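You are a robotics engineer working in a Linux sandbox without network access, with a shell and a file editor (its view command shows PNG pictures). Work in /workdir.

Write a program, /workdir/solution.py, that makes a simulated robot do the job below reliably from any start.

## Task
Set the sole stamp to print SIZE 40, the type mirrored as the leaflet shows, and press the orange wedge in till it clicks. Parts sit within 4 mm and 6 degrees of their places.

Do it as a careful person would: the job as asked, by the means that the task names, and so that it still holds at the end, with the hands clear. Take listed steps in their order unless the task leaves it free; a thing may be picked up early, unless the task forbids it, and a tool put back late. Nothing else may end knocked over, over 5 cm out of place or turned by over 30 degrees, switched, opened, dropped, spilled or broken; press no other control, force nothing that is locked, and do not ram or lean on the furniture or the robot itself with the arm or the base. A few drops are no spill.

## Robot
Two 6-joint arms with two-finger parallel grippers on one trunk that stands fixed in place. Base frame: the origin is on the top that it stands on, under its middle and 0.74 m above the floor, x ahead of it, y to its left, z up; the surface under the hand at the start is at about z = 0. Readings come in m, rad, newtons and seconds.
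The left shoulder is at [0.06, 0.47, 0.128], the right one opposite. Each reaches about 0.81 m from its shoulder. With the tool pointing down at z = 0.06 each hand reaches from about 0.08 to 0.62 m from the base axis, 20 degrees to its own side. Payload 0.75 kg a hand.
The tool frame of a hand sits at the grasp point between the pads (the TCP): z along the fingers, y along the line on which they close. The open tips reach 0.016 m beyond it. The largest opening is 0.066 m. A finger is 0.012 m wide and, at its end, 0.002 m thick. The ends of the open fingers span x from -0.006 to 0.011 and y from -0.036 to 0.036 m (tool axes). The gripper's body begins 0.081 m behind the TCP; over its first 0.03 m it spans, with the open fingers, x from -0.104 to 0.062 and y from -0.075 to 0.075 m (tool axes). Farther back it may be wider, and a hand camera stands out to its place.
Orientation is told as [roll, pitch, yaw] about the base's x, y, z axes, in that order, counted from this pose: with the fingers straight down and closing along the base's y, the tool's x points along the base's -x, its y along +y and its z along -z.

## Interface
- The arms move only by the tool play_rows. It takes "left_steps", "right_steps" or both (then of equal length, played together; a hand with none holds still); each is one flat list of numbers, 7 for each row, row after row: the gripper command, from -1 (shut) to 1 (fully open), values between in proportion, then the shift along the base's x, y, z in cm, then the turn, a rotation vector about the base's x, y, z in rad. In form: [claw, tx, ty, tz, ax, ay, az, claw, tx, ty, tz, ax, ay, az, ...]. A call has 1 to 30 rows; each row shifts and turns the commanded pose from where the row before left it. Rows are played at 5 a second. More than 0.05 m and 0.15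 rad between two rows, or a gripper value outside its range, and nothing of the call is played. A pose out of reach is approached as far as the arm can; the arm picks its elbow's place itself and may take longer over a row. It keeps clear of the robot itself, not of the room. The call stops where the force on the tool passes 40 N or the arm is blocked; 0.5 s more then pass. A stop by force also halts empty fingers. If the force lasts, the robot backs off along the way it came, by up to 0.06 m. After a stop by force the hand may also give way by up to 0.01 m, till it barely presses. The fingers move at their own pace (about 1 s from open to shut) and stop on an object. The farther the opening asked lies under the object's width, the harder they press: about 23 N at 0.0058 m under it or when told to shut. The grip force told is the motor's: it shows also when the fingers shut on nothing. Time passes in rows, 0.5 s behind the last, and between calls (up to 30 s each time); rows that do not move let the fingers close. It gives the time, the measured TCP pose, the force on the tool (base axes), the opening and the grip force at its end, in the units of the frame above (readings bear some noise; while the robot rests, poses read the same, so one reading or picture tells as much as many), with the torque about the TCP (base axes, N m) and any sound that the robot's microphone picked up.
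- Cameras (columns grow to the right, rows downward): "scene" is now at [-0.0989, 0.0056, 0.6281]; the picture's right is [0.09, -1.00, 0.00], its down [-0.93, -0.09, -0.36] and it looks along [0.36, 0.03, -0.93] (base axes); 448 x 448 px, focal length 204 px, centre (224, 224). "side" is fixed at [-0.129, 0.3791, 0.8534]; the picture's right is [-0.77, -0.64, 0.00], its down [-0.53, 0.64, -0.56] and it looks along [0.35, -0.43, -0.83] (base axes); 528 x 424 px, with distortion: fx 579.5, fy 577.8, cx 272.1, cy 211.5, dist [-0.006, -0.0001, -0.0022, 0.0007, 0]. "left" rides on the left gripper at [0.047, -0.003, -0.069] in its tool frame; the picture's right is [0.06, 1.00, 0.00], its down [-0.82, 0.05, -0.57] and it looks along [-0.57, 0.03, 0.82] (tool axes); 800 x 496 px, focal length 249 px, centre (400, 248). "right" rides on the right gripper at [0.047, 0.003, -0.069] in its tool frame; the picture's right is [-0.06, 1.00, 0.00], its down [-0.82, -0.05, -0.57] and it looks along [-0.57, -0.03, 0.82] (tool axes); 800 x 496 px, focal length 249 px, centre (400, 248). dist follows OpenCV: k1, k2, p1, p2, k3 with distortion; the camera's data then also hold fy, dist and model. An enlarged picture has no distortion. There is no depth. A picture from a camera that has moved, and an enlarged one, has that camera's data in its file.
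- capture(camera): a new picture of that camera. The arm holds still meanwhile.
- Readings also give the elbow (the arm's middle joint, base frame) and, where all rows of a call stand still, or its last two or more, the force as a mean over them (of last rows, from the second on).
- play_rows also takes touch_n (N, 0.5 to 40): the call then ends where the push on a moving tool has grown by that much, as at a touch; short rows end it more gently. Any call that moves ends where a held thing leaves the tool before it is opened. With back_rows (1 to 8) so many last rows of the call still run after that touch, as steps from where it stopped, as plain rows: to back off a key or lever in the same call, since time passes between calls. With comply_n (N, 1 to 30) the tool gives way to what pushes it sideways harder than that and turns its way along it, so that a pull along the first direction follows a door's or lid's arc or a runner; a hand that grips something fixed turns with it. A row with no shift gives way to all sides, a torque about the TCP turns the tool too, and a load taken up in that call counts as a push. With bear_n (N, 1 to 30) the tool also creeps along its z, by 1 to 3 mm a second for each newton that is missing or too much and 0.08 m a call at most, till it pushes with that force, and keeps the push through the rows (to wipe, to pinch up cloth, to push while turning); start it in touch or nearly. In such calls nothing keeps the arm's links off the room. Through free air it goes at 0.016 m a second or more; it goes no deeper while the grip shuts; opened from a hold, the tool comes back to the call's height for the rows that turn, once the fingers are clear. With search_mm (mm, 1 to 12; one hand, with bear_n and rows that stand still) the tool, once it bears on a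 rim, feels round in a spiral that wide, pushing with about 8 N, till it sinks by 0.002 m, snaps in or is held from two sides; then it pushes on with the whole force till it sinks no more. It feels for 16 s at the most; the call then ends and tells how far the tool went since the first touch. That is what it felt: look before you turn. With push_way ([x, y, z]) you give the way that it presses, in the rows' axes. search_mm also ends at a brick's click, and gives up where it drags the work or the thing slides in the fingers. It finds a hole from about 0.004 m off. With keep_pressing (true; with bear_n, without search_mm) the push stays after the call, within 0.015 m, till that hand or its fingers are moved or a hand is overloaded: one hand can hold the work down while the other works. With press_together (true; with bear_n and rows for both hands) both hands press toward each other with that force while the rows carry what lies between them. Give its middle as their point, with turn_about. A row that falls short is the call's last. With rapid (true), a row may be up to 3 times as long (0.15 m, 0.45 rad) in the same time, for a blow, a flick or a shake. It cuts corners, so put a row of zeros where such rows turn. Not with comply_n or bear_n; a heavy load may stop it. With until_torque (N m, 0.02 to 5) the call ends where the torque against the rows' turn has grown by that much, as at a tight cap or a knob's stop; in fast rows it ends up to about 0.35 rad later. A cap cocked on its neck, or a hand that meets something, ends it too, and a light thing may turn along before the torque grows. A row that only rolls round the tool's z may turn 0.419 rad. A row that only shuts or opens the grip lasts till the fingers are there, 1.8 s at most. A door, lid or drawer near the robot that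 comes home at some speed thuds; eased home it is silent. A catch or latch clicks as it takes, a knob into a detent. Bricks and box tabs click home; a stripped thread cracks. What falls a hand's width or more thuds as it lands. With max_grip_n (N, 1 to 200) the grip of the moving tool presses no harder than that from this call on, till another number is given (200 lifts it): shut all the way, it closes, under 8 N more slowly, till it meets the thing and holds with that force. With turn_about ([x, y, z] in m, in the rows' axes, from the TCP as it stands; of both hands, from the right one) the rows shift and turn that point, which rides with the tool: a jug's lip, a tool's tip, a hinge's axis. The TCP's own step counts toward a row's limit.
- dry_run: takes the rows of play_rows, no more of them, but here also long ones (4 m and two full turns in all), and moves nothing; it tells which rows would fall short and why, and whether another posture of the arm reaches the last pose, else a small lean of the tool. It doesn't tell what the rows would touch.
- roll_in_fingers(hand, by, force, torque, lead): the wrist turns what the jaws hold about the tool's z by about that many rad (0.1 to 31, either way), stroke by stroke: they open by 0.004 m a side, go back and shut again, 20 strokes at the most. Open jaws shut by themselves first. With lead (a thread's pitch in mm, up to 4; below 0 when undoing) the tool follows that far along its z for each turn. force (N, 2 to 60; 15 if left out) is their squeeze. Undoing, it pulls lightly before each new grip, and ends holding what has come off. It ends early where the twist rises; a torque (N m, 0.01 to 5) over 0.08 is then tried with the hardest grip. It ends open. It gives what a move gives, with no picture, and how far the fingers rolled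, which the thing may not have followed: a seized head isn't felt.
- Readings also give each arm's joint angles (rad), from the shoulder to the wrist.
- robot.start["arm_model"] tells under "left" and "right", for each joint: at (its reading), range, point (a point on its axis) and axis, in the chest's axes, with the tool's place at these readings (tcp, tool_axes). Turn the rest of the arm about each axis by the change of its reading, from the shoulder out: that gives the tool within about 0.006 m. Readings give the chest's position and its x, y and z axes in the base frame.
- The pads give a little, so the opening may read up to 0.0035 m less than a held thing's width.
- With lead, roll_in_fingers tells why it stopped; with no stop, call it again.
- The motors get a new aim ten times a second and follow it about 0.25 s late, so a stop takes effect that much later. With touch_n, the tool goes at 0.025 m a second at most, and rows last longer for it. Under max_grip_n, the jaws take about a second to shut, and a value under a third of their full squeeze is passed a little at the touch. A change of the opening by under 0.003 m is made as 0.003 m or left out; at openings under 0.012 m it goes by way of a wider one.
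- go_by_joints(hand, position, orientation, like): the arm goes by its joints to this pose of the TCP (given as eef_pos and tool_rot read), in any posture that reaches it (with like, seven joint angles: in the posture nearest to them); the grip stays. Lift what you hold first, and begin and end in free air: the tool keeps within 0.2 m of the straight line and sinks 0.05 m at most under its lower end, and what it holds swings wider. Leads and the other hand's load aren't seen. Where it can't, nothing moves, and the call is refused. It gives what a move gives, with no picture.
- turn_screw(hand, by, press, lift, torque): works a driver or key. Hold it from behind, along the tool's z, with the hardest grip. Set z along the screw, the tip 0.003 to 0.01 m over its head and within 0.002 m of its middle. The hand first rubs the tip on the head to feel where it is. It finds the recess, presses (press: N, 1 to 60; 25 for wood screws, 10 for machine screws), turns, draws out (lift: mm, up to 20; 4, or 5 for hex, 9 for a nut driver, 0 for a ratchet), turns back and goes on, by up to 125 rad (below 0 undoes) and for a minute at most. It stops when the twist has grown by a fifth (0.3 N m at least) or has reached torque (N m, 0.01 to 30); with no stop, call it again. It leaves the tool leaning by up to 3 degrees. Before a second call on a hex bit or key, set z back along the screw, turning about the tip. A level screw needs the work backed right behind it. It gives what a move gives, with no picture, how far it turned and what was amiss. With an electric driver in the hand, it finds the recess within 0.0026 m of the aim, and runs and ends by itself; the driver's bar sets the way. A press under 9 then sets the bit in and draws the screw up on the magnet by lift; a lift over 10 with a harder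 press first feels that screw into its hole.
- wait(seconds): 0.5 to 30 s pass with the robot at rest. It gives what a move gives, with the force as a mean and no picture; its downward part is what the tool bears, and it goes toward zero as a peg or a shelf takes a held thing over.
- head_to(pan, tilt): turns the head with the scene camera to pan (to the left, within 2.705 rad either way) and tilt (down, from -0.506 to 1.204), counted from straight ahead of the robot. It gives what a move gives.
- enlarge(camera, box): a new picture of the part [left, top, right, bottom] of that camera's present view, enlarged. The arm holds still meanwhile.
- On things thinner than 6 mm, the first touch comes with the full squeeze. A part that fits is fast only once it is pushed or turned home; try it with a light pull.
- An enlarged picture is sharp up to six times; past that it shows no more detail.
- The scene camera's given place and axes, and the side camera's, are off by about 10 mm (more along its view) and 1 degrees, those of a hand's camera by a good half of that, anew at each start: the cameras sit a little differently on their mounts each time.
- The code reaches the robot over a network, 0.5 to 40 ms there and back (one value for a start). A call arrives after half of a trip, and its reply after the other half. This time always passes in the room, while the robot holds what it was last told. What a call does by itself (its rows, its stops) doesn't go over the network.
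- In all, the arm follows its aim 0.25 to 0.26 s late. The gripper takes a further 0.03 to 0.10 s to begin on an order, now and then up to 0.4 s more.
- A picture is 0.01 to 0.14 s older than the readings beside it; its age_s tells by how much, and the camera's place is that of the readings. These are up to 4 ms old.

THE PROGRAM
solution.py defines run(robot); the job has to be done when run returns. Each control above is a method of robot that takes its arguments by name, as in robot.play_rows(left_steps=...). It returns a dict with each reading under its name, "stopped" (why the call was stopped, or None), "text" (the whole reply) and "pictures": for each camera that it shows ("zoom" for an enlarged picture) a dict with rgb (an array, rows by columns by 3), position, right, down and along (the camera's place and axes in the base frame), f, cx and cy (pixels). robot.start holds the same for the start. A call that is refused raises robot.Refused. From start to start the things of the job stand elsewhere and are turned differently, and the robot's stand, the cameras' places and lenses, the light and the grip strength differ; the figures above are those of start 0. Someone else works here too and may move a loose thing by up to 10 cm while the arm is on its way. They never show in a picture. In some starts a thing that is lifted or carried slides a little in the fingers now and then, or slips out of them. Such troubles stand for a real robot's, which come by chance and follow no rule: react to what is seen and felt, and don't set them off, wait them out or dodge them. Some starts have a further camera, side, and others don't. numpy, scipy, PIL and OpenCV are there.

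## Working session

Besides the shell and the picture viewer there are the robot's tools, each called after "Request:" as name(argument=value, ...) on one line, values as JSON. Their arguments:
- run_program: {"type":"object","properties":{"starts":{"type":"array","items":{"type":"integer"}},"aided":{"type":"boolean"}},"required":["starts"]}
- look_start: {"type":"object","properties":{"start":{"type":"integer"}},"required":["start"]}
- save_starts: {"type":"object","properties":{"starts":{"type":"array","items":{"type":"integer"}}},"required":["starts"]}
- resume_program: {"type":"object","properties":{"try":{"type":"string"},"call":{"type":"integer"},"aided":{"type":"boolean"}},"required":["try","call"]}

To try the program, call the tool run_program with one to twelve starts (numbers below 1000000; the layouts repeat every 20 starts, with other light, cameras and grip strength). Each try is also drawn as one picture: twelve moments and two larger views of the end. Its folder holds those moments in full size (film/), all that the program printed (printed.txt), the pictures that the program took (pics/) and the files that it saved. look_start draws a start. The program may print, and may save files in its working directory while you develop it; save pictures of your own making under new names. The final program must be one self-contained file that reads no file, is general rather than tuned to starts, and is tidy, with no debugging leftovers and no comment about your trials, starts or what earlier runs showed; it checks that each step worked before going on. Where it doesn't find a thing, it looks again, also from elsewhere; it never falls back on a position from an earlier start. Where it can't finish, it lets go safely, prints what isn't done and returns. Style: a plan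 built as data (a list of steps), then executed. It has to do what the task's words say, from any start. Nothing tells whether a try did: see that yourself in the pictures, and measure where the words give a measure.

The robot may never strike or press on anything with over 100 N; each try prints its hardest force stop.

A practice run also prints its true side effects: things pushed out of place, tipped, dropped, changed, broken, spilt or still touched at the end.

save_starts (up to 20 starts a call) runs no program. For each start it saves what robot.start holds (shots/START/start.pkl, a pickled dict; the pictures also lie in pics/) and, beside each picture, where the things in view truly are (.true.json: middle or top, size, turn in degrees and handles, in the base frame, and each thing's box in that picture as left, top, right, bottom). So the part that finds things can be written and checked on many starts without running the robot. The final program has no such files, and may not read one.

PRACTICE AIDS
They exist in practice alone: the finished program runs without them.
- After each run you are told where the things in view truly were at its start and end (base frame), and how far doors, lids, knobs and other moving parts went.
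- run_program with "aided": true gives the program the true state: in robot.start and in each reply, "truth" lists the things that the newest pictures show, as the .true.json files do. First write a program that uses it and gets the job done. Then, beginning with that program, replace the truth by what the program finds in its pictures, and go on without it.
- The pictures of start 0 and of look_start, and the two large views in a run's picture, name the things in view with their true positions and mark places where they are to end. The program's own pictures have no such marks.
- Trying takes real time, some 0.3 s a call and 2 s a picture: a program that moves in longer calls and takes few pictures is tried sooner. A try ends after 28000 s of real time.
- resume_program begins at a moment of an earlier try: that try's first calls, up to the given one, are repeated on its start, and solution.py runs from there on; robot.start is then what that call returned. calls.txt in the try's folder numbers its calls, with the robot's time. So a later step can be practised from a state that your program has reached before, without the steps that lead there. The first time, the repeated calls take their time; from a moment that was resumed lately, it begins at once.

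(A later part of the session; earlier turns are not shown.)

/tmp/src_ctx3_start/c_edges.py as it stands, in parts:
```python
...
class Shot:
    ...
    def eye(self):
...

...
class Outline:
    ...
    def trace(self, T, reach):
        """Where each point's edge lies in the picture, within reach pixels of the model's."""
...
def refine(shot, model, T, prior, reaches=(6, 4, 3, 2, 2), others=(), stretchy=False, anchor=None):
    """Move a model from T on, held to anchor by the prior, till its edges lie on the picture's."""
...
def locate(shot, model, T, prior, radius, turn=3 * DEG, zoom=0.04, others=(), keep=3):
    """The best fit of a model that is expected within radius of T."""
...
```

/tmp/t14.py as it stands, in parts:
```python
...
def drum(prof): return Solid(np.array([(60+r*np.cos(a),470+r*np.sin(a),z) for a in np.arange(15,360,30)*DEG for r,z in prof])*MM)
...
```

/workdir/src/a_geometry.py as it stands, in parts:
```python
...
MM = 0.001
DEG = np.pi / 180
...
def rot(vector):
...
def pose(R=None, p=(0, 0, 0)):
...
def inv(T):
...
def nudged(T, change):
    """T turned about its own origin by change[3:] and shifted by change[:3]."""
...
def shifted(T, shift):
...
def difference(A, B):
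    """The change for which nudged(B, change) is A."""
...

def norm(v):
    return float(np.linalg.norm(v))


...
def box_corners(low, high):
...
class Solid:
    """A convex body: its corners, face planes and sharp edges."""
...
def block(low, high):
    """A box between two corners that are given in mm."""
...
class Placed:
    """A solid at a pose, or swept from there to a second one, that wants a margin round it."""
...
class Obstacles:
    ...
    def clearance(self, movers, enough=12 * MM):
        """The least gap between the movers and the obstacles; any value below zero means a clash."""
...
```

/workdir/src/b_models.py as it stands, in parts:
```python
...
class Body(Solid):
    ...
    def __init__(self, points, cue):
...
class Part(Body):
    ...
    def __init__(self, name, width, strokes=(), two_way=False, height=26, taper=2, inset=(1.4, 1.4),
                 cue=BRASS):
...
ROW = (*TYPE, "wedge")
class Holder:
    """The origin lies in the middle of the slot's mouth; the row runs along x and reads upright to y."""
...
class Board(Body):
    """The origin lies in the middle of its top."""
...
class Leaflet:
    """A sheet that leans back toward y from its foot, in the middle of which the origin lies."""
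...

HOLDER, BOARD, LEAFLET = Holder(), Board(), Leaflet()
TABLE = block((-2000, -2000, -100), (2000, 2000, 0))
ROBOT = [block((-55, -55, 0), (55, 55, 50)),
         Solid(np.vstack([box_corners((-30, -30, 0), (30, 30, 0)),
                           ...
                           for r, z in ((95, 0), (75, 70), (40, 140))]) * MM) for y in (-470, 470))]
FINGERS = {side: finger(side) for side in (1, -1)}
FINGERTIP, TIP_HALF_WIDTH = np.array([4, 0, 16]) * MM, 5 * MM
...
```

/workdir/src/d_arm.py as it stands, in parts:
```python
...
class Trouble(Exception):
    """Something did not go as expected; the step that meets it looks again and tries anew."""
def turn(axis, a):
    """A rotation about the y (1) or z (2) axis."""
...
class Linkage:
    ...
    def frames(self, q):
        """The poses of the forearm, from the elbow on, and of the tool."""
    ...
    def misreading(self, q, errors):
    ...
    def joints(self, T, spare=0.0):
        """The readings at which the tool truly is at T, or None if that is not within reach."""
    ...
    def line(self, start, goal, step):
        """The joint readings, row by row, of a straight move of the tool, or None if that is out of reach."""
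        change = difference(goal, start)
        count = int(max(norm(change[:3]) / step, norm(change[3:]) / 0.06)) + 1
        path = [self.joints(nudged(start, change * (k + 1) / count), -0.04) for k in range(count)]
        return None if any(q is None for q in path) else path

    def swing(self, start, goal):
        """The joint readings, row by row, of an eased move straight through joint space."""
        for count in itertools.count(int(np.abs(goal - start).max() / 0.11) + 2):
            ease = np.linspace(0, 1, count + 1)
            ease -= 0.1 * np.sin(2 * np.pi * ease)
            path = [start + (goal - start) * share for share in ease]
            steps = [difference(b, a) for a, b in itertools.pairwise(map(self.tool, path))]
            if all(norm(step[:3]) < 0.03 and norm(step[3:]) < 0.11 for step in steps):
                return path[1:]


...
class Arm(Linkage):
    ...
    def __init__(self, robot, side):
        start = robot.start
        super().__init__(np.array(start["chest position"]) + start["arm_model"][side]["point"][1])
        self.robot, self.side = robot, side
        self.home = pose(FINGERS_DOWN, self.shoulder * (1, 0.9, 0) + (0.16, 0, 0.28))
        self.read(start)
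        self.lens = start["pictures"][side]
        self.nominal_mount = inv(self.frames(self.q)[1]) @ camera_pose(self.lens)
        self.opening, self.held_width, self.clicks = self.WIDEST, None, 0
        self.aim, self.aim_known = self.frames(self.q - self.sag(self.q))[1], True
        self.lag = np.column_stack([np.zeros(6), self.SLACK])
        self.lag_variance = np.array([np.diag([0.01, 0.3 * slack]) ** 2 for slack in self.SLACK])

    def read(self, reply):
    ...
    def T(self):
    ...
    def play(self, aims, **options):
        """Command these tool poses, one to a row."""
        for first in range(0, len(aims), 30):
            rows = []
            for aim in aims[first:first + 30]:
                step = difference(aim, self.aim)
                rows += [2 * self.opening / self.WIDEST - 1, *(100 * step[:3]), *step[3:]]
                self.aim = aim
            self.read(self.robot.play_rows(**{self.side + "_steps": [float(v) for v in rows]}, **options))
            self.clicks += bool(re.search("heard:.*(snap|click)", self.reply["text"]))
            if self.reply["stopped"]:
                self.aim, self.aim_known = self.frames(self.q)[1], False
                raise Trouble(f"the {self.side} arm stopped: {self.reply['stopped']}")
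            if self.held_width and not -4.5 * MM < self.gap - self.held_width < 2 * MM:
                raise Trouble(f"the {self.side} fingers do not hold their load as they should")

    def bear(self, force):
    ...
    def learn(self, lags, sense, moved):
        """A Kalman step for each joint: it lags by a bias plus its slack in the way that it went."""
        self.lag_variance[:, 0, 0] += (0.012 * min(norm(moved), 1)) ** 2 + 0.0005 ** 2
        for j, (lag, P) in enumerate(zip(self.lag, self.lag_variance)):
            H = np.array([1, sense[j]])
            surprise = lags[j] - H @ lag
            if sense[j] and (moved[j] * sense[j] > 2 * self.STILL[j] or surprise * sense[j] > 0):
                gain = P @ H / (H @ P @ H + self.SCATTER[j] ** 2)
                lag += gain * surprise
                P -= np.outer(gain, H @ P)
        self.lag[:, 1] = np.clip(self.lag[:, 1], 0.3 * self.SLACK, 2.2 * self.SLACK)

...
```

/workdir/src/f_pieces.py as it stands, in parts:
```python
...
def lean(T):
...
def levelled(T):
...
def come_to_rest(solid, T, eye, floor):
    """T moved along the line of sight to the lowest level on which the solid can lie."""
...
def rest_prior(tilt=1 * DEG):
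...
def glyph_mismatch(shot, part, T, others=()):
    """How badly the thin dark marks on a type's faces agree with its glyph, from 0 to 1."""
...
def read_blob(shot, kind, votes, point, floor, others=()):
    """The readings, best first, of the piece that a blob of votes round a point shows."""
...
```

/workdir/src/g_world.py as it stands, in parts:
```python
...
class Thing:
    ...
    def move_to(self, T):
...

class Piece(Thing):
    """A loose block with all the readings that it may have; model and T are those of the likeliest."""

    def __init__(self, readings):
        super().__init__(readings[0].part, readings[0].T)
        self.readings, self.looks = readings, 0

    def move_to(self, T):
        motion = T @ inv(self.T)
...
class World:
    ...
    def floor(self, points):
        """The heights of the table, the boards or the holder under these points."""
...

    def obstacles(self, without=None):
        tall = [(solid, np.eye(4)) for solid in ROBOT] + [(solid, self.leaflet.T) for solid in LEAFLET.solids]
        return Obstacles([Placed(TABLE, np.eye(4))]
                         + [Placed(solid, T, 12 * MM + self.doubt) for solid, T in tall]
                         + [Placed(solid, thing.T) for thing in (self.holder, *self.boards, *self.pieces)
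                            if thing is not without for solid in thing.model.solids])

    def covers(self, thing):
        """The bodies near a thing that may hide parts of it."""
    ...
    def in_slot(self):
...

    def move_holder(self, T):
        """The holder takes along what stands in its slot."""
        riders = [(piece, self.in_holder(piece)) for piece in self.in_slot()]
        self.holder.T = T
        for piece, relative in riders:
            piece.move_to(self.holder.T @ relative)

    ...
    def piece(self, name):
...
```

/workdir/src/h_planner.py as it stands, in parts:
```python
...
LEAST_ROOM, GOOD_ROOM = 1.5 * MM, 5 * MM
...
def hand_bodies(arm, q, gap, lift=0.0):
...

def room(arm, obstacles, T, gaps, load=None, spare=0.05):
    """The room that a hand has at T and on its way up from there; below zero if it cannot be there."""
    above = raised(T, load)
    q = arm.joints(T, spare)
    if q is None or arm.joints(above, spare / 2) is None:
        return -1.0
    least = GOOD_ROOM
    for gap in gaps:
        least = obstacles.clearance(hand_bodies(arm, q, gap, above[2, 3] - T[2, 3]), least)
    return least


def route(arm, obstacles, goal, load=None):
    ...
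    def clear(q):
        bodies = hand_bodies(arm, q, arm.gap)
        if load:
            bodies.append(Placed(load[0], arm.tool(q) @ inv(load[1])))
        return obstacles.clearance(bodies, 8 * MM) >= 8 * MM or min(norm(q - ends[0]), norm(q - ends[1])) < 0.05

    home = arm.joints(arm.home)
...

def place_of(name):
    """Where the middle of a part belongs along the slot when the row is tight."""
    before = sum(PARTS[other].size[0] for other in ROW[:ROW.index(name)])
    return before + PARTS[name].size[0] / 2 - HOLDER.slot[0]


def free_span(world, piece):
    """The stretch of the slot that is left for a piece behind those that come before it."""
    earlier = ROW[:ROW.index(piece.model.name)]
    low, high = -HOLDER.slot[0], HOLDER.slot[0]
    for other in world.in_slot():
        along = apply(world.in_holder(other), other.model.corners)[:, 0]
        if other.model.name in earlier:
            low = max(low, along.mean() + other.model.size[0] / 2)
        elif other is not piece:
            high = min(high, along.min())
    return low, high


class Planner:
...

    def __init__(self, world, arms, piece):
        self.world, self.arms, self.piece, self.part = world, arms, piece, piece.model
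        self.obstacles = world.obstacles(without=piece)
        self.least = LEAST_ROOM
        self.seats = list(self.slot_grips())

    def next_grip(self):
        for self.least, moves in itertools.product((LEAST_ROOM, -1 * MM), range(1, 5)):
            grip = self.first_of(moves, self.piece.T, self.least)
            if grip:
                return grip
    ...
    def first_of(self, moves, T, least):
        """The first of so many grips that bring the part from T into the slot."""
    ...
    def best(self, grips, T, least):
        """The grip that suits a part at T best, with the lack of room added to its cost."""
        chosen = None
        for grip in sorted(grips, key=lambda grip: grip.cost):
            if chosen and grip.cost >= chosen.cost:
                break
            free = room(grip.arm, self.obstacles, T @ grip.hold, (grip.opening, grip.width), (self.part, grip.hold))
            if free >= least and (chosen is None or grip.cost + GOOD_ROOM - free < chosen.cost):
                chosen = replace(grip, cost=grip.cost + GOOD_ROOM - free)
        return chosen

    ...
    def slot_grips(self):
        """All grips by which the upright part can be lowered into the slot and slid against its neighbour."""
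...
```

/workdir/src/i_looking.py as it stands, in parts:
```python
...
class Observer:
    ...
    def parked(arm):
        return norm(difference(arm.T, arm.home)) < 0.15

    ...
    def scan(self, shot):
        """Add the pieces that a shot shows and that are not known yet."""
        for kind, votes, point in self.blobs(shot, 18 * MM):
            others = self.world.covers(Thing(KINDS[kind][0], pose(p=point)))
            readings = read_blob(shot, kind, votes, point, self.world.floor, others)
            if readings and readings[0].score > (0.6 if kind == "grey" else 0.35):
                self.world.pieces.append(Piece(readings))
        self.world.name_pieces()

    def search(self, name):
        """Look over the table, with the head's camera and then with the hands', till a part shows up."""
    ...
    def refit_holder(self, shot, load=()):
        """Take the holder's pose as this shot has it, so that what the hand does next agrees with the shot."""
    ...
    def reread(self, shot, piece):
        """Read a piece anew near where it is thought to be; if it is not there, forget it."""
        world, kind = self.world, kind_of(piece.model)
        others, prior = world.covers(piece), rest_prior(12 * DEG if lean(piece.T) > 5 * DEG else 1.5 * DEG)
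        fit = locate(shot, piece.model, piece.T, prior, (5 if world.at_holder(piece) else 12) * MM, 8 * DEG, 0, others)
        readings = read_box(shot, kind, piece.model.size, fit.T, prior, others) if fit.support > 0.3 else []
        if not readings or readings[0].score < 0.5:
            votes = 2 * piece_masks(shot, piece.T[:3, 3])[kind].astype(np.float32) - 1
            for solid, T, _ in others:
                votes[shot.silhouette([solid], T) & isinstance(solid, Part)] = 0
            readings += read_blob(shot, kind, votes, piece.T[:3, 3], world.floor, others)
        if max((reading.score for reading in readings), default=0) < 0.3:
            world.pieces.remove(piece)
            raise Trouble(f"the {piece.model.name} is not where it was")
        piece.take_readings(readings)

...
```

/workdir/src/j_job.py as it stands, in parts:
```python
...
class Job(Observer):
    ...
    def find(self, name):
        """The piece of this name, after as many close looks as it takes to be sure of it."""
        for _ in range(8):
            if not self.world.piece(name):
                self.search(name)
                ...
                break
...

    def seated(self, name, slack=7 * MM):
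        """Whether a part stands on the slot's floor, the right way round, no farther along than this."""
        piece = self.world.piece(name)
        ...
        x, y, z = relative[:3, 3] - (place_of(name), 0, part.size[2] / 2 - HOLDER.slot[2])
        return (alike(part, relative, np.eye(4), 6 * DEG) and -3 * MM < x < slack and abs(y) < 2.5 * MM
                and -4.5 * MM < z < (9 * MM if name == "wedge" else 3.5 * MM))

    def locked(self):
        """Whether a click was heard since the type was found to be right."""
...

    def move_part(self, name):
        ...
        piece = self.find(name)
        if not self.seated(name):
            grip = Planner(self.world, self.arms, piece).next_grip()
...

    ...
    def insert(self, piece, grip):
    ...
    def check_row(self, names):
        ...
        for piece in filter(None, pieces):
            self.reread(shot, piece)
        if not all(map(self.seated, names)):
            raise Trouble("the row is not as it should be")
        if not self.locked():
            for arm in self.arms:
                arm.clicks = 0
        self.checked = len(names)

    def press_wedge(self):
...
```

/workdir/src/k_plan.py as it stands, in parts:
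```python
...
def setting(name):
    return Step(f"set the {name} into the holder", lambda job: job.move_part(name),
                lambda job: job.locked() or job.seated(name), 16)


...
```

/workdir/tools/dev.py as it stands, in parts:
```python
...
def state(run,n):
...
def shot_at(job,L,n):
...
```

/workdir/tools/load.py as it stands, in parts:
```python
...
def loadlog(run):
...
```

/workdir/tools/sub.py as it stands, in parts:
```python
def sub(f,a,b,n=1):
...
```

View /tmp/a.png

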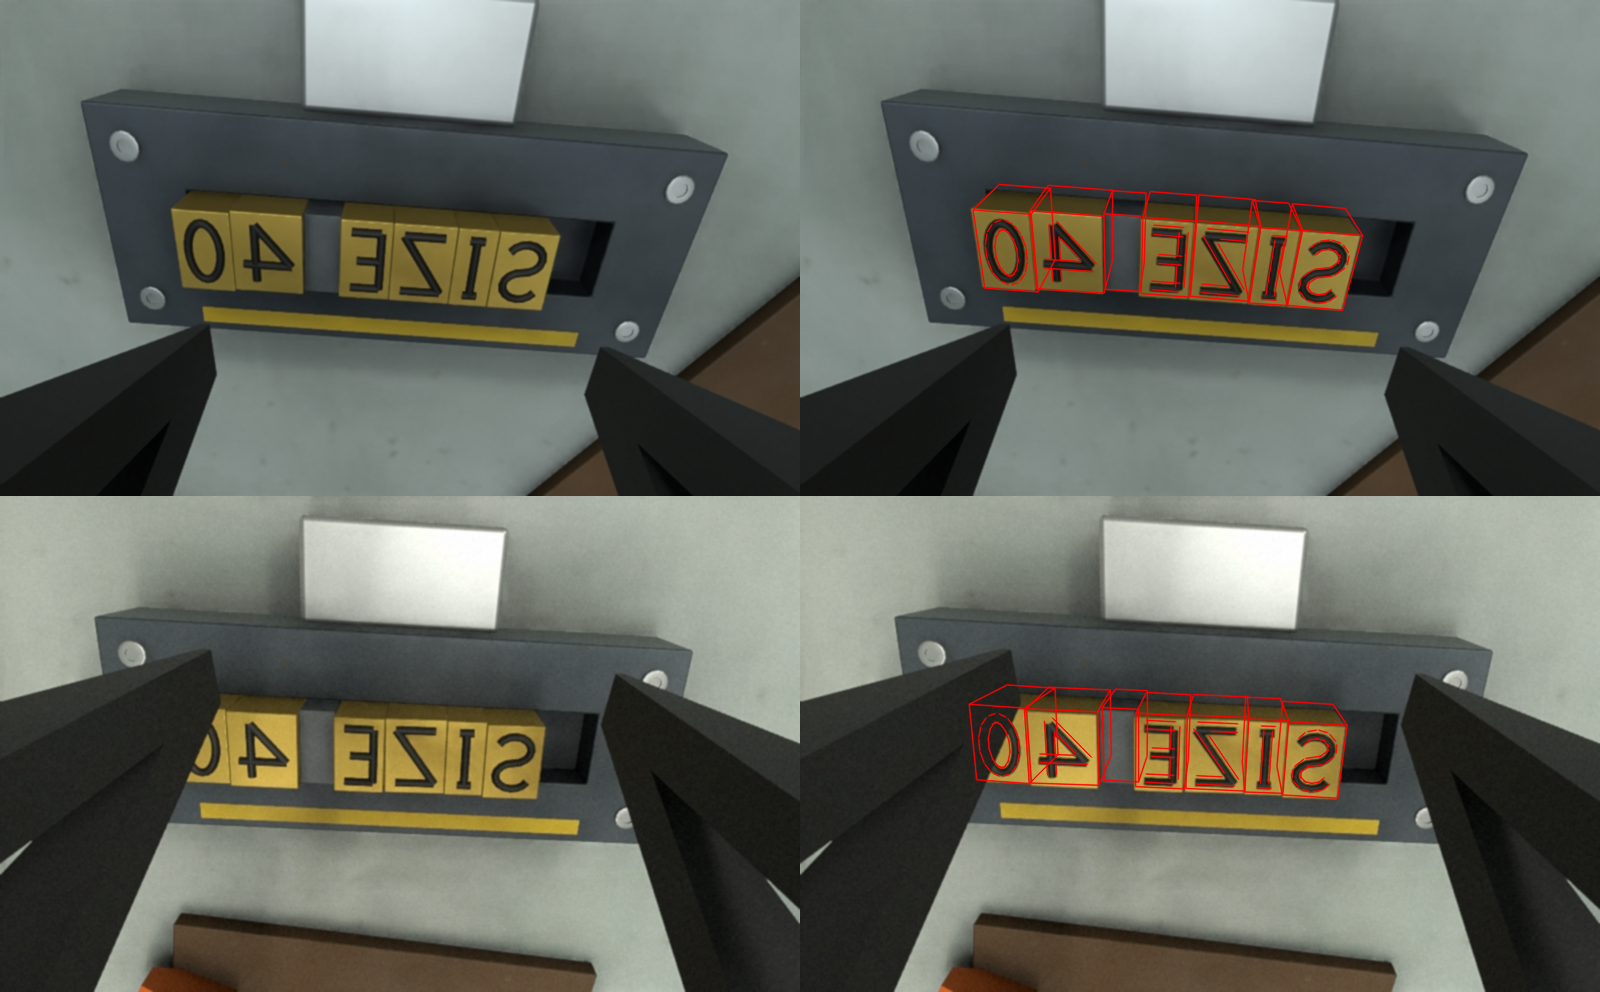

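```bash
cd /workdir && cp -r src /tmp/src_010 && cat > /tmp/p1.py <<'E'
import sys; sys.path.insert(0,'tools')
from sub import sub
# --- keep-out
sub('src/b_models.py','''HOLDER, BOARD, LEAFLET = Holder(), Board(), Leaflet()''','''def drum(y, radius, height):
    """An upright cylinder round a shoulder's axis; in mm."""
    return Solid(np.array([(60 + radius * np.cos(a), y + radius * np.sin(a), z)
                           for a in np.arange(15, 360, 30) * DEG for z in (0, height)]) * MM)


HOLDER, BOARD, LEAFLET = Holder(), Board(), Leaflet()''')
s=open('src/b_models.py').read()
a=s.index('ROBOT = ['); b=s.index('FINGERS = {')
s=s[:a]+'''TRUNK = [block((-55, -55, 0), (55, 55, 50)),
         Solid(np.vstack([box_corners((-30, -30, 0), (30, 30, 0)),
                          box_corners((-150, -60, 650), (-40, 60, 650))]) * MM)]
ARM_BASES = [drum(y, *size) for y in (-470, 470) for size in ((102, 82), (55, 150))]
ROBOT = Obstacles([Placed(solid, np.eye(4), 6 * MM) for solid in TRUNK]
                  + [Placed(solid, np.eye(4), 20 * MM) for solid in ARM_BASES])
'''+s[b:]
open('src/b_models.py','w').write(s)
sub('src/g_world.py','''        tall = [(solid, np.eye(4)) for solid in ROBOT] + [(solid, self.leaflet.T) for solid in LEAFLET.solids]
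        return Obstacles([Placed(TABLE, np.eye(4))]
                         + [Placed(solid, T, 12 * MM + self.doubt) for solid, T in tall]
''','''        return Obstacles([Placed(TABLE, np.eye(4))]
                         + [Placed(solid, self.leaflet.T, 12 * MM + self.doubt) for solid in LEAFLET.solids]
''')
sub('src/h_planner.py','''def room(arm, obstacles, T, gaps, load=None, spare=0.05):''','''def keeps_off_body(arm, q, lift=0.0):
    """Whether the robot allows this posture; it keeps the hand, taken as wide open, away from its own body."""
    tool = arm.tool(q)[:2, 3]
    if min(norm(tool), norm(tool - arm.shoulder[:2])) > 0.3:
        return True
    return ROBOT.clearance(hand_bodies(arm, q - arm.misreading(q, arm.errors), arm.WIDEST, lift)) > arm.caution


def room(arm, obstacles, T, gaps, load=None, spare=0.05):''')
sub('src/h_planner.py','''    least = GOOD_ROOM
    for gap in gaps:
        least = obstacles.clearance(hand_bodies(arm, q, gap, above[2, 3] - T[2, 3]), least)
    return least
''','''    least, lift = GOOD_ROOM, above[2, 3] - T[2, 3]
    for gap in gaps:
        least = obstacles.clearance(hand_bodies(arm, q, gap, lift), least)
    return least if least < -5 * MM or keeps_off_body(arm, q, lift) else -1.0
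''')
sub('src/h_planner.py','''        return obstacles.clearance(bodies, 8 * MM) >= 8 * MM or min(norm(q - ends[0]), norm(q - ends[1])) < 0.05
''','''        return (min(norm(q - ends[0]), norm(q - ends[1])) < 0.05
                or obstacles.clearance(bodies, 8 * MM) >= 8 * MM and keeps_off_body(arm, q))
''')
sub('src/h_planner.py','''    def __init__(self, world, arms, piece):
        self.world, self.arms, self.piece, self.part = world, arms, piece, piece.model
        self.obstacles = world.obstacles(without=piece)
        self.least = LEAST_ROOM
        self.seats = list(self.slot_grips())

    def next_grip(self):
        for self.least, moves in itertools.product((LEAST_ROOM, -1 * MM), range(1, 5)):
            grip = self.first_of(moves, self.piece.T, self.least)
''','''    def __init__(self, world, arms, piece, failed=()):
        self.world, self.arms, self.piece, self.part = world, arms, piece, piece.model
        self.failed = failed
        self.obstacles = world.obstacles(without=piece)
        self.seats = list(self.slot_grips())

    def next_grip(self):
        for least, moves in itertools.product((LEAST_ROOM, -1.2 * MM), range(1, 5)):
            grip = self.first_of(moves, self.piece.T, least)
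''')
sub('src/h_planner.py','''        """The grip that suits a part at T best, with the lack of room added to its cost."""''','''        """The grip that suits a part at T best; a lack of room, and like grips that failed, add to its cost."""''')
sub('src/h_planner.py','''            free = room(grip.arm, self.obstacles, T @ grip.hold, (grip.opening, grip.width), (self.part, grip.hold))
''','''            tool = T @ grip.hold
            free = room(grip.arm, self.obstacles, tool, (grip.opening, grip.width), (self.part, grip.hold))
            free -= 3 * MM * sum(close_to(tool, other, 8 * MM, 14 * DEG) for other in self.failed)
''')
sub('src/a_geometry.py','''def norm(v):''','''def close_to(A, B, shift, turn):
    change = difference(A, B)
    return norm(change[:3]) < shift and norm(change[3:]) < turn


def steps_between(A, B, shift, turn):
    """Poses that lead straight from A to B in steps of less than this shift and this turn."""
    change = difference(B, A)
    count = int(max(norm(change[:3]) / shift, norm(change[3:]) / turn)) + 1
    return [nudged(A, change * (k + 1) / count) for k in range(count)]


def norm(v):''')
# --- arm
sub('src/d_arm.py','''        change = difference(goal, start)
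        count = int(max(norm(change[:3]) / step, norm(change[3:]) / 0.06)) + 1
        path = [self.joints(nudged(start, change * (k + 1) / count), -0.04) for k in range(count)]
''','''        path = [self.joints(T, -0.04) for T in steps_between(start, goal, step, 0.06)]
''')
sub('src/d_arm.py','''            steps = [difference(b, a) for a, b in itertools.pairwise(map(self.tool, path))]
            if all(norm(step[:3]) < 0.03 and norm(step[3:]) < 0.11 for step in steps):
''','''            if all(close_to(a, b, 0.03, 0.11) for a, b in itertools.pairwise(map(self.tool, path))):
''')
sub('src/d_arm.py','''        for first in range(0, len(aims), 30):
            rows = []
            for aim in aims[first:first + 30]:
                step = difference(aim, self.aim)
                rows += [2 * self.opening / self.WIDEST - 1, *(100 * step[:3]), *step[3:]]
                self.aim = aim
            self.read(self.robot.play_rows(**{self.side + "_steps": [float(v) for v in rows]}, **options))
            self.clicks += bool(re.search("heard:.*(snap|click)", self.reply["text"]))
            if self.reply["stopped"]:
                self.aim, self.aim_known = self.frames(self.q)[1], False
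                raise Trouble(f"the {self.side} arm stopped: {self.reply['stopped']}")
            if self.held_width and not -4.5 * MM < self.gap - self.held_width < 2 * MM:
                raise Trouble(f"the {self.side} fingers do not hold their load as they should")
''','''        aims = [T for ends in itertools.pairwise([self.aim, *aims]) for T in steps_between(*ends, 0.048, 0.145)]
        for first in range(0, len(aims), 30):
            rows, batch = [], aims[first:first + 30]
            for before, after in itertools.pairwise([self.aim, *batch]):
                step = difference(after, before)
                rows += [2 * self.opening / self.WIDEST - 1, *(100 * step[:3]), *step[3:]]
            self.read(self.robot.play_rows(**{self.side + "_steps": [float(v) for v in rows]}, **options))
            self.aim = batch[-1]
            self.clicks += bool(re.search("heard:.*(snap|click)", self.reply["text"]))
            if self.reply["stopped"]:
                self.aim, self.aim_known = self.frames(self.q)[1], False
                raise Trouble(f"the {self.side} arm stopped: {self.reply['stopped']}")
            if self.held_width and not -4.5 * MM < self.gap - self.held_width < 2 * MM:
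                raise Trouble(f"the {self.side} fingers do not hold their load as they should")
            if "out of reach" in self.reply["text"] and self.side in self.reply["text"].split("out of reach")[0][-12:]:
                self.caution = min(self.caution + 4 * MM, 10 * MM)
                raise Trouble(f"the {self.side} arm fell short of its aim")
''')
sub('src/d_arm.py','''            if "out of reach" in self.reply["text"] and self.side in self.reply["text"].split("out of reach")[0][-12:]:''','''            if f"{self.side} hand out of reach" in self.reply["text"]:''')
sub('src/d_arm.py','''        self.opening, self.held_width, self.clicks = self.WIDEST, None, 0
''','''        self.opening, self.held_width, self.clicks, self.caution = self.WIDEST, None, 0, 0.0
''')
sub('src/d_arm.py','''            surprise = lags[j] - H @ lag
''','''            surprise = np.clip(lags[j] - H @ lag, -0.025, 0.025)
''')
sub('src/i_looking.py','''        return norm(difference(arm.T, arm.home)) < 0.15''','''        return close_to(arm.T, arm.home, 0.04, 0.15)''')
E
python3 /tmp/p1.py && python3 - <<'E'
import pickle,glob,re
for d in ('runs/010_start0','runs/010_start3','runs/010_start5'):
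    L=pickle.load(open(d+'/log.pkl','rb')); k=0
    for e in L:
        t=e['r'].get('text','')
        if 'out of reach' in t and k<8:
            k+=1; print(d,e['n'],len(e['kw'].get('left_steps',[]))//7,[l for l in t.split('\n') if 'out of reach' in l])
E
(python3 tools/plantest.py 0 1 2 3 4 5 6 7 8 9 > /tmp/pa.txt &  python3 tools/plantest.py 10 11 12 13 14 15 16 17 18 19 > /tmp/pb.txt; wait; cat /tmp/pa.txt /tmp/pb.txt)
```

```text
runs/010_start0 297 12 ["left hand out of reach, approached as far as the arm can: row 11 (row 11: the arm would meet the robot's body; short by 0.01 m and 0.0 rad)"]
runs/010_start0 310 0 ["right hand out of reach, approached as far as the arm can: row 19 (row 19: the arm would meet the robot's body; short by 0.009 m and 0.0 rad)"]
runs/010_start0 393 11 ["left hand out of reach, approached as far as the arm can: row 10 (row 10: the arm would meet the robot's body; short by 0.005 m and 0.0 rad)"]
runs/010_start0 406 0 ["right hand out of reach, approached as far as the arm can: row 20 (row 20: the arm would meet the robot's body; short by 0.011 m and 0.0 rad)"]
runs/010_start0 489 11 ["left hand out of reach, approached as far as the arm can: row 11 (row 11: the arm would meet the robot's body; short by 0.01 m and 0.0 rad)"]
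runs/010_start0 502 0 ["right hand out of reach, approached as far as the arm can: row 20 (row 20: the arm would meet the robot's body; short by 0.004 m and 0.0 rad)"]
runs/010_start0 585 11 ["left hand out of reach, approached as far as the arm can: row 11 (row 11: the arm would meet the robot's body; short by 0.005 m and 0.0 rad)"]
runs/010_start0 598 0 ["right hand out of reach, approached as far as the arm can: row 20 (row 20: the arm would meet the robot's body; short by 0.007 m and 0.0 rad)"]
runs/010_start3 126 5 ["left hand out of reach, approached as far as the arm can: row 2 (row 2: the arm would meet the robot's body; short by 0.004 m and 0.0 rad)"]
runs/010_start3 135 6 ["left hand out of reach, approached as far as the arm can: row 4 (row 4: the arm would meet the robot's body; short by 0.004 m and 0.0 rad)"]
runs/010_start3 141 7 ["left hand out of reach, approached as far as the arm can: row 1 (row 1: the arm would meet the robot's body; short by 0.005 m and 0.017 rad)"]
runs/010_start3 142 7 ["left hand out of reach, approached as far as the arm can: row 1 (row 1: the arm would meet the robot's body; short by 0.01 m and 0.017 rad)"]
runs/010_start3 143 7 ["left hand out of reach, approached as far as the arm can: row 3 (row 3: the arm would meet the robot's body; short by 0.004 m and 0.0 rad)"]
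runs/010_start3 144 16 ["left hand out of reach, approached as far as the arm can: row 1 (row 1: the arm would meet the robot's body; short by 0.021 m and 0.035 rad)"]
runs/010_start3 145 13 ["left hand out of reach, approached as far as the arm can: row 1 (row 1: the arm would meet the robot's body; short by 0.02 m and 0.017 rad)"]
runs/010_start3 147 13 ["left hand out of reach, approached as far as the arm can: row 1 (row 1: the arm would meet the robot's body; short by 0.029 m and 0.035 rad)"]
runs/010_start5 87 5 ["left hand out of reach, approached as far as the arm can: row 4 (row 4: the arm would meet the robot's body; short by 0.003 m and 0.0 rad)"]
runs/010_start5 120 30 ["left hand out of reach, approached as far as the arm can: row 14 (row 14: the arm would meet the robot's body; short by 0.005 m and 0.07 rad)"]
0 True 0: lm0 lT46(1.9) lS0[50,65] 8s | 4: lS0 | spacer: lS0[69,69] | E: rS0[17,60] | Z: rS0[68,68] | I: rm0[72,10] rT44 rS0[15,64] 10s | S: rS0 | wedge: lm0[10,80] lT38 lS0 8s
1 True 0: lS0 | 4: lS0 | spacer: lS0 | E: rS0 | Z: rm0 rT46[52,32] lS0 10s | I: rT38 rS0[29,76] 5s | S: rS0[73,73] | wedge: lm19 lT38 lS0[52,24] 4s
2 True 0: lS0 | 4: lS0[56,56] | spacer: lS0[85,85] | E: rS0[32,55] | Z: rm0 rT38 rS0 10s | I: rS0 | S: rS0 | wedge: lT46(2.2)[14,124] lS0 7s
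3 True 0: lm15 lT44(1.5)[49,70] lS10[12,68] 7s | 4: lS20 | spacer: lS0 | E: lS10 | Z: rS20 | I: rS20 | S: rT38(1.6) rS20 5s | wedge: lm22[52,19] lT44 lS0[15,67] 7s
4 True 0: lS10 | 4: lS10 | spacer: lS10[53,53] | E: rm0 rT38 rS0 4s | Z: rm0 rT44 rS0 6s | I: rS0 | S: rS0[51,51] | wedge: lT22 lS0[51,17]
5 True 0: lS0 | 4: lS0 | spacer: lm15 lT46(2.8)[50,55] lS0 12s | E: rS0 | Z: rS0[66,66] | I: rS0 | S: rS0 | wedge: lT38 lS0
6 True 0: lS0 | 4: lm0 lT38 lS0 5s | spacer: lS0 | E: rS0 | Z: rT38 rS0 | I: rS0 | S: rS0 | wedge: lT38[72,32] lS0[16,71]
7 True 0: lS0 | 4: lS0[53,53] | spacer: lS0[53,53] | E: rm0 lS20 | Z: rm0 lS10 7s | I: lT38 lS30 | S: rm15 rT38 lS20[30,75] 7s | wedge: lm0 lT38 lS0
8 True 0: lT46(2.5)[51,32] lS0[72,23] | 4: lS0[54,54] | spacer: lS0[51,51] | E: rS20[27,56] | Z: rS20 | I: rm0 lS0 | S: lS30 | wedge: lT38[69,31] lS0[17,67]
9 True 0: rT38(2.8) rS20 | 4: lT38 lS20 | spacer: lS10 | E: rm0 rT44 rS0[16,53] 5s | Z: rT46[56,32] rS0 | I: rS0 | S: rS0[65,65] | wedge: lT46[72,32] lS0
10 True 0: lS0 | 4: lS0 | spacer: lS0 | E: rm0 rT38 rS0 7s | Z: rT38(1.9) rS0[17,58] 5s | I: rm0 rT52 rS0 10s | S: rS0 | wedge: lT38 lS0[53,84]
11 True 0: lS10 | 4: lm0 lT38 lS0 5s | spacer: lS0 | E: rT38(2.9) rS0 | Z: rm0 rT38 rS0 9s | I: rT44 rS0[74,36] 5s | S: rS0 | wedge: lm5 lT38 lS0[54,28] 9s
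12 True 0: lT44[67,33] lS0[51,15] | 4: lm15 lS10 | spacer: lm0 lT38 lS10[55,35] 9s | E: rS0 | Z: rm15 rT38 rS0 9s | I: rT46 lS20 | S: rS0 | wedge: lT33(2.1) lS0
13 True 0: lS0 | 4: lS0[55,55] | spacer: lm30(2.0)[22,69] lT52 lS0 13s | E: rT38(2.5) lS0[71,71] 5s | Z: rS10 | I: rm0 lS10[58,58] | S: lT38 lS10 | wedge: lT44 lS0
14 True 0: lS0 | 4: lT44[51,32] lS0[74,19] | spacer: lT44[53,35] lS0 | E: rm0 rT52 rS0 | Z: rS0 | I: rS0[55,55] | S: rS0 | wedge: lm0 lT38 lS10[52,74] 5s
15 True 0: lS0 | 4: lS0 | spacer: lS0 | E: rS10 | Z: rm0 rT44 rS10 9s | I: rm0 lS20 | S: rT46 lS10 | wedge: lm0 lT38 lS0[16,66] 4s
16 True 0: lS0 | 4: lS0 | spacer: lS20 | E: rT38(2.0) lS0 | Z: rS0[43,56] | I: rS0 | S: rS0 | wedge: lm21[55,12] lm0 lT44(2.5)[50,83] lS0[51,32] 38s
17 True 0: lS0 | 4: lS0[61,61] | spacer: lS0 | E: rS0 | Z: rS0 | I: rm0[73,4] rT38[73,31] rS0 7s | S: rT44[70,30] rS0[14,78] | wedge: lT38[71,34] lS10[52,68]
18 True 0: lS0 | 4: lS0 | spacer: lS0 | E: rm0 rT52[74,31] lS20 7s | Z: rm0 lS10[60,60] | I: rm0 rm0 rT46[51,61] lS20 14s | S: rm0 lS10 | wedge: lT21 lS0
19 True 0: lS0[34,92] | 4: lS0[54,19] | spacer: lS0[18,53] | E: rS20 | Z: rS20[62,19] | I: rm0[54,10] lS20[76,77] | S: rS20 | wedge: lT46[90,32] lS0
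```

```bash
cd /workdir && cat > /tmp/p2.py <<'E'
import sys; sys.path.insert(0,'tools')
from sub import sub
sub('src/g_world.py','''    def obstacles(self, without=None):''','''    def at_rest(self, part, T, eye):
        """A fitted pose made to agree with gravity, as far as a view from eye leaves its tilt and depth open."""
        T = levelled(T) if lean(T) < 6 * DEG else T
        rise = (self.holder.T[2, 3] - HOLDER.height) * Z * (self.floor(T[None, :3, 3])[0] > BOARD.height)
        resting = shifted(come_to_rest(part, shifted(T, -rise), eye - rise, self.floor), rise)
        return resting if norm(resting[:3, 3] - T[:3, 3]) < 0.04 * norm(T[:3, 3] - eye) else T

    def possible(self, readings, eye, piece=None):
        """The readings brought to rest, without those that reach well into another piece."""
        others = Obstacles([Placed(TABLE, pose(p=-Z))] + [Placed(other.model, other.T, -4 * MM)
                                                          for other in self.pieces if other is not piece])
        readings = [replace(reading, T=self.at_rest(reading.part, reading.T, eye)) for reading in readings]
        return [reading for reading in readings if others.clearance([Placed(reading.part, reading.T)]) > 0]

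    def obstacles(self, without=None):''')
sub('src/i_looking.py','''            readings = read_blob(shot, kind, votes, point, self.world.floor, others)
''','''            readings = self.world.possible(read_blob(shot, kind, votes, point, self.world.floor, others), shot.eye)
''')
sub('src/i_looking.py','''        self.reread(shot, piece)
        for other in world.pieces:
            if other is not piece and norm(other.T[:3, 3] - piece.T[:3, 3]) < 0.06:
                fit = refine(shot, other.model, other.T, rest_prior(), (14, 9, 5, 3, 2), world.covers(other))
                if fit.support > 0.6 and fit.seen > 0.35:
                    other.move_to(fit.T)
        self.scan(shot)
''','''        if not (self.seated(piece.model.name) and self.confirm(shot, piece)):
            self.reread(shot, piece)
        for other in world.pieces:
            if other is not piece and norm(other.T[:3, 3] - piece.T[:3, 3]) < 0.06:
                self.confirm(shot, other)
        self.scan(shot)

    def confirm(self, shot, piece):
        """Whether a shot shows a piece, with its glyph, about where it is thought to be; if so, refit it."""
        part, others = piece.model, self.world.covers(piece)
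        fit = locate(shot, part, piece.T, rest_prior(), 4 * MM, 0, 0, others, keep=2)
        marks = glyph_mismatch(shot, part, fit.T, others) if len(part.strokes) else 0
        if fit.support - 2 * marks < 0.35 or fit.seen < 0.3:
            return False
        piece.move_to(self.world.at_rest(part, fit.T, shot.eye))
        return True
''')
sub('src/i_looking.py','''            readings += read_blob(shot, kind, votes, piece.T[:3, 3], world.floor, others)
''','''            readings += read_blob(shot, kind, votes, piece.T[:3, 3], world.floor, others)
        readings = world.possible(readings, shot.eye, piece)
''')
# seated moves to the world
s=open('src/j_job.py').read()
a=s.index('    def seated('); b=s.index('    def locked(')
body=s[a:b]; s=s[:a]+s[b:]
s=s.replace('self.seated','self.world.seated')
open('src/j_job.py','w').write(s)
body=body.replace('self.world.','self.').replace('name, slack=7 * MM','name').replace('x < slack','x < 7 * MM').replace(', no farther along than this',', and near its place')
sub('src/g_world.py','    def move_holder(',body+'    def move_holder(')
sub('src/i_looking.py','self.seated(','world.seated(')
sub('src/k_plan.py','job.seated(','job.world.seated(')
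s=open('src/h_planner.py').read()
a=s.index('def place_of('); b=s.index('def free_span(')
fn=s[a:b]; open('src/h_planner.py','w').write(s[:a]+s[b:])
sub('src/g_world.py','class Piece(Thing):',fn+'class Piece(Thing):')
E
python3 /tmp/p2.py && cat > /tmp/t18.py <<'E'
exec(open('/workdir/tools/dev.py').read())
import re
for run in ('runs/010_start4','runs/010_start0','runs/010_start1','runs/010_start3'):
    L=loadlog(run); tr=open(run+'/trace.txt').read()
    ns=sorted({int(m[1]) for m in re.finditer(r'\[(\d+)\] examined.*inholder',tr)})
    ss=sorted(int(f[-7:-4]) for f in glob.glob(run+'/state_*.pkl'))
    for n in ns[:10]:
        nxt=[s for s in ss if s>=n]
        if not nxt: continue
        job=state(run,nxt[0]); 
        for a in job.arms: a.caution=0
        shot,arm=shot_at(job,L,n); w=job.world
        try: job.refit_holder(shot)
        except Trouble: print('no holder'); continue
        out=[]
        for p in w.in_slot():
            if p.model.name not in ROW: continue
            o=w.covers(p); f=locate(shot,p.model,p.T,rest_prior(),4*MM,0,0,o,keep=2); br=len(p.model.strokes)
            m=glyph_mismatch(shot,p.model,f.T,o) if br else 0; m2=glyph_mismatch(shot,p.model,f.T@pose(rot(Z*np.pi)),o) if br and not p.model.two_way else 0
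            R=inv(w.holder.T)@w.at_rest(p.model,f.T,shot.eye); d=(R[:3,3]-(place_of(p.model.name),0,p.model.size[2]/2-0.012))/MM
            out.append(f'{p.model.name}:{f.support:.2f}/{f.seen:.1f}/{m:.2f}'+(f'/{m2:.2f}' if m2 else '')+'(%.1f %.1f %.1f)'%tuple(d))
        print(run[-1],n,' '.join(out))
E
python3 /tmp/t18.py
```

```text
4 59 0:0.92/1.0/0.02(1.1 -0.3 0.2)
4 76 0:0.84/0.8/0.02(0.5 -0.4 0.3) 4:0.79/0.9/0.03/0.24(0.7 0.2 0.2)
4 93 0:0.88/0.6/0.01(0.6 -0.4 0.4) 4:0.80/0.8/0.02/0.29(1.1 0.2 0.3) spacer:0.81/0.8/0.00(0.7 0.0 0.2)
4 130 E:0.89/0.8/0.03/0.26(1.3 0.4 0.0) 0:0.75/1.0/0.01(0.5 -0.3 0.1) 4:0.83/0.8/0.02/0.30(0.5 0.1 0.1) spacer:0.97/0.4/0.00(0.3 0.1 0.0)
4 164 E:0.74/0.8/0.03/0.27(0.7 0.4 0.0) Z:0.85/0.7/0.02(1.2 0.4 0.0) 0:0.98/0.3/0.01(0.2 -0.3 -0.0) 4:0.82/0.9/0.02/0.31(0.0 0.1 -0.0) spacer:0.98/0.5/0.00(0.1 0.0 -0.0)
4 183 E:0.66/0.9/0.03/0.27(0.7 0.4 0.0) Z:0.79/0.6/0.03(0.9 0.4 -0.0) I:0.72/0.8/0.04(0.6 0.4 -0.0) 0:0.00/0.0/1.00(0.6 -0.3 0.1) 4:0.97/0.5/0.01/0.29(-0.1 0.4 0.1) spacer:0.97/0.7/0.00(-0.0 0.1 0.0)
4 200 E:0.79/1.0/0.04/0.28(0.6 0.4 0.0) S:0.91/0.7/0.02(1.1 0.3 -0.0) Z:0.84/0.7/0.03(0.8 0.4 -0.0) I:0.65/0.6/0.04(0.4 0.3 -0.0) 0:0.00/0.0/1.00(0.6 -0.3 0.0) 4:0.00/0.0/1.00/1.00(0.0 0.3 0.0) spacer:0.73/0.6/0.00(-0.1 0.0 0.0)
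4 205 E:0.75/0.9/0.07/0.26(0.0 0.9 -0.0) S:0.80/0.8/0.06(0.8 0.2 -0.0) Z:0.67/0.8/0.06(0.6 0.5 -0.0) 0:0.82/0.8/0.04(-0.1 -0.3 0.0) 4:0.94/0.6/0.05/0.24(0.5 -0.2 0.0) spacer:0.92/0.3/0.00(-0.5 0.0 0.0)
4 212 E:0.84/0.8/0.07/0.26(0.1 0.8 -0.1) S:0.87/0.5/0.10(0.7 0.2 0.3) Z:0.78/0.6/0.07(0.5 0.2 0.1) 0:0.76/0.7/0.01(-0.5 -0.8 -0.4) 4:0.90/0.6/0.04/0.23(0.6 -0.7 -0.3) spacer:0.89/0.3/0.00(-0.4 -0.2 -0.2)
4 220 E:0.76/0.9/0.07/0.26(0.0 1.0 -0.0) S:0.87/0.7/0.06(0.7 0.2 0.0) Z:0.77/0.4/0.10(0.3 0.3 0.0) 0:0.81/0.8/0.05(-0.2 -0.3 -0.1) 4:0.94/0.6/0.05/0.24(0.6 -0.3 -0.0) spacer:0.98/0.3/0.00(-0.5 -0.0 -0.0)
0 77 0:0.87/0.9/0.04(0.6 0.3 0.1)
0 94 Z:0.21/0.7/0.23(1.8 0.9 -0.0) I:0.28/0.7/0.30(7.0 0.8 -0.1) S:0.27/0.7/0.24(4.1 -0.4 -0.1) E:0.18/0.8/0.29/0.28(-7.1 1.1 0.1) 0:0.83/1.0/0.01(1.5 -0.0 0.2) 4:0.82/0.8/0.02/0.30(0.9 -0.8 0.1)
0 117 0:0.84/1.0/0.01(1.1 0.2 0.0) 4:0.85/0.7/0.02/0.30(0.2 -0.7 0.0) spacer:0.97/0.4/0.00(0.7 0.4 0.0)
0 141 E:0.90/0.8/0.04/0.27(0.5 -0.4 0.0) 0:0.71/1.0/0.02(1.3 0.2 0.1) 4:0.89/0.8/0.02/0.30(0.1 -0.3 0.1) spacer:0.93/0.2/0.00(0.9 0.4 0.1)
0 157 Z:0.94/0.7/0.04(0.7 0.1 -0.0) E:0.78/0.8/0.04/0.27(0.2 -0.3 0.0) 0:0.93/0.3/0.01(1.0 0.3 0.1) 4:0.90/0.9/0.02/0.31(-0.4 -0.1 0.0) spacer:0.97/0.5/0.00(-0.1 0.4 0.0)
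0 189 Z:0.86/0.7/0.04(0.8 0.1 -0.0) I:0.88/0.7/0.04(0.9 0.3 -0.0) E:0.81/0.8/0.05/0.29(0.2 -0.3 0.0) 0:0.00/0.0/1.00(0.8 0.3 0.1) 4:0.95/0.5/0.01/0.28(-0.4 0.0 0.1) spacer:0.99/0.7/0.00(-0.1 0.5 0.0)
0 206 Z:0.89/0.7/0.04(0.8 0.1 -0.0) I:0.83/0.5/0.04(0.6 0.3 -0.0) S:0.93/0.7/0.02(1.0 -0.4 -0.1) E:0.82/0.8/0.05/0.29(0.3 -0.2 0.0) 0:0.00/0.0/1.00(0.8 0.3 0.1) 4:0.00/0.0/1.00/1.00(-0.3 -0.1 0.1) spacer:0.99/0.3/0.00(0.9 0.5 0.0)
0 210 Z:0.77/0.7/0.04(0.7 -0.3 -0.0) I:0.86/0.5/0.06(0.6 -0.1 -0.0) S:0.90/0.7/0.06(0.7 -0.5 -0.0) E:0.90/0.8/0.08/0.26(0.1 -0.5 -0.0) 0:0.81/0.3/0.10(1.1 -0.1 0.0) 4:0.93/0.5/0.03/0.24(0.5 -1.2 0.0) spacer:0.69/0.7/0.00(-0.8 -1.8 -0.0)
0 217 Z:0.76/0.7/0.04(1.0 0.1 -0.0) I:0.73/0.6/0.05(1.3 0.1 -0.1) S:0.82/0.6/0.03(1.4 -0.4 -0.2) E:0.65/0.8/0.05/0.26(0.6 -0.4 0.0) 0:0.83/1.0/0.01(1.4 -0.0 0.2) 4:0.83/0.7/0.02/0.30(0.4 -0.8 0.1)
1 65 0:0.87/1.0/0.01(0.6 -0.3 0.3)
1 83 4:0.83/0.7/0.02/0.31(0.9 -0.5 0.1) 0:0.80/1.0/0.01(0.6 -0.3 0.2)
1 103 4:0.79/0.8/0.02/0.31(0.5 -0.5 0.2) 0:0.61/1.0/0.01(0.7 -0.4 0.2) spacer:0.98/0.4/0.00(0.6 -0.0 0.1)
1 121 E:0.91/0.8/0.04/0.26(1.1 0.5 0.0) 4:0.84/0.8/0.02/0.31(0.2 -0.4 0.1) 0:0.64/0.8/0.01(0.6 -0.1 0.1) spacer:0.97/0.4/0.00(0.3 -0.1 0.0)
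1 174 E:0.80/0.8/0.04/0.27(-0.1 0.4 -0.0) Z:0.88/0.8/0.04(0.8 0.1 0.0) 4:0.84/0.9/0.03/0.31(-0.5 -0.3 -0.1) 0:0.00/0.0/1.00(0.5 -0.1 -0.1) spacer:0.98/0.5/0.00(-0.2 -0.1 -0.0)
1 212 E:0.86/0.8/0.05/0.29(0.1 0.4 -0.0) I:0.85/0.8/0.04(0.7 0.2 0.0) Z:0.79/0.7/0.04(0.6 0.1 0.0) 4:0.00/0.0/0.05/0.07(0.0 -0.4 -0.1) 0:0.00/0.0/1.00(0.4 -0.1 -0.1) spacer:1.00/0.7/0.00(-0.1 -0.1 -0.0)
1 235 S:0.93/0.7/0.03(0.9 -0.1 0.1) E:0.91/0.9/0.05/0.29(0.2 0.4 -0.0) I:0.80/0.6/0.04(0.3 0.2 0.0) Z:0.94/0.7/0.04(0.6 0.2 0.0) 4:0.00/0.0/1.00/1.00(0.2 -0.4 -0.1) 0:0.00/0.0/1.00(0.4 -0.1 -0.1) spacer:0.00/0.0/0.00(-0.0 -0.0 -0.0)
1 239 S:0.86/0.7/0.08(0.9 -0.1 0.2) E:0.92/0.7/0.09/0.28(0.2 0.7 -0.1) I:0.66/0.7/0.10(0.6 0.7 0.1) Z:0.87/0.6/0.08(0.4 0.7 0.0) 4:0.96/0.6/0.07/0.28(0.5 -0.9 -0.2) 0:0.79/0.8/0.06(-0.0 -0.5 -0.3) spacer:0.86/0.5/0.00(-1.0 0.1 -0.1)
1 283 S:0.82/0.5/0.02(0.4 0.1 0.1) E:0.88/0.7/0.03/0.34(-0.6 0.6 -0.0) I:0.78/0.7/0.04(0.0 0.5 0.0) Z:0.82/0.5/0.03(0.1 0.5 0.0) 4:0.95/0.1/0.00/0.00(0.3 -0.9 -0.1) 0:0.00/0.0/1.00(1.0 -0.7 -0.1) wedge:0.92/1.0/0.00(2.4 0.3 0.1) spacer:0.97/0.5/0.00(-4.1 -0.1 -0.0)
1 285 S:0.83/0.5/0.02(0.3 0.4 -0.0) E:0.81/0.7/0.03/0.34(-0.6 0.7 -0.0) I:0.74/0.7/0.04(0.0 0.6 -0.0) Z:0.85/0.6/0.03(-0.0 0.5 -0.0) 4:0.00/0.0/1.00/1.00(3.9 -1.9 0.0) 0:0.00/0.0/1.00(1.1 -0.7 0.0) wedge:0.94/1.0/0.00(2.5 0.3 0.0) spacer:0.75/0.6/0.00(6.9 0.6 -0.0)
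3 121 0:0.92/1.0/0.01(0.6 0.2 0.2)
```

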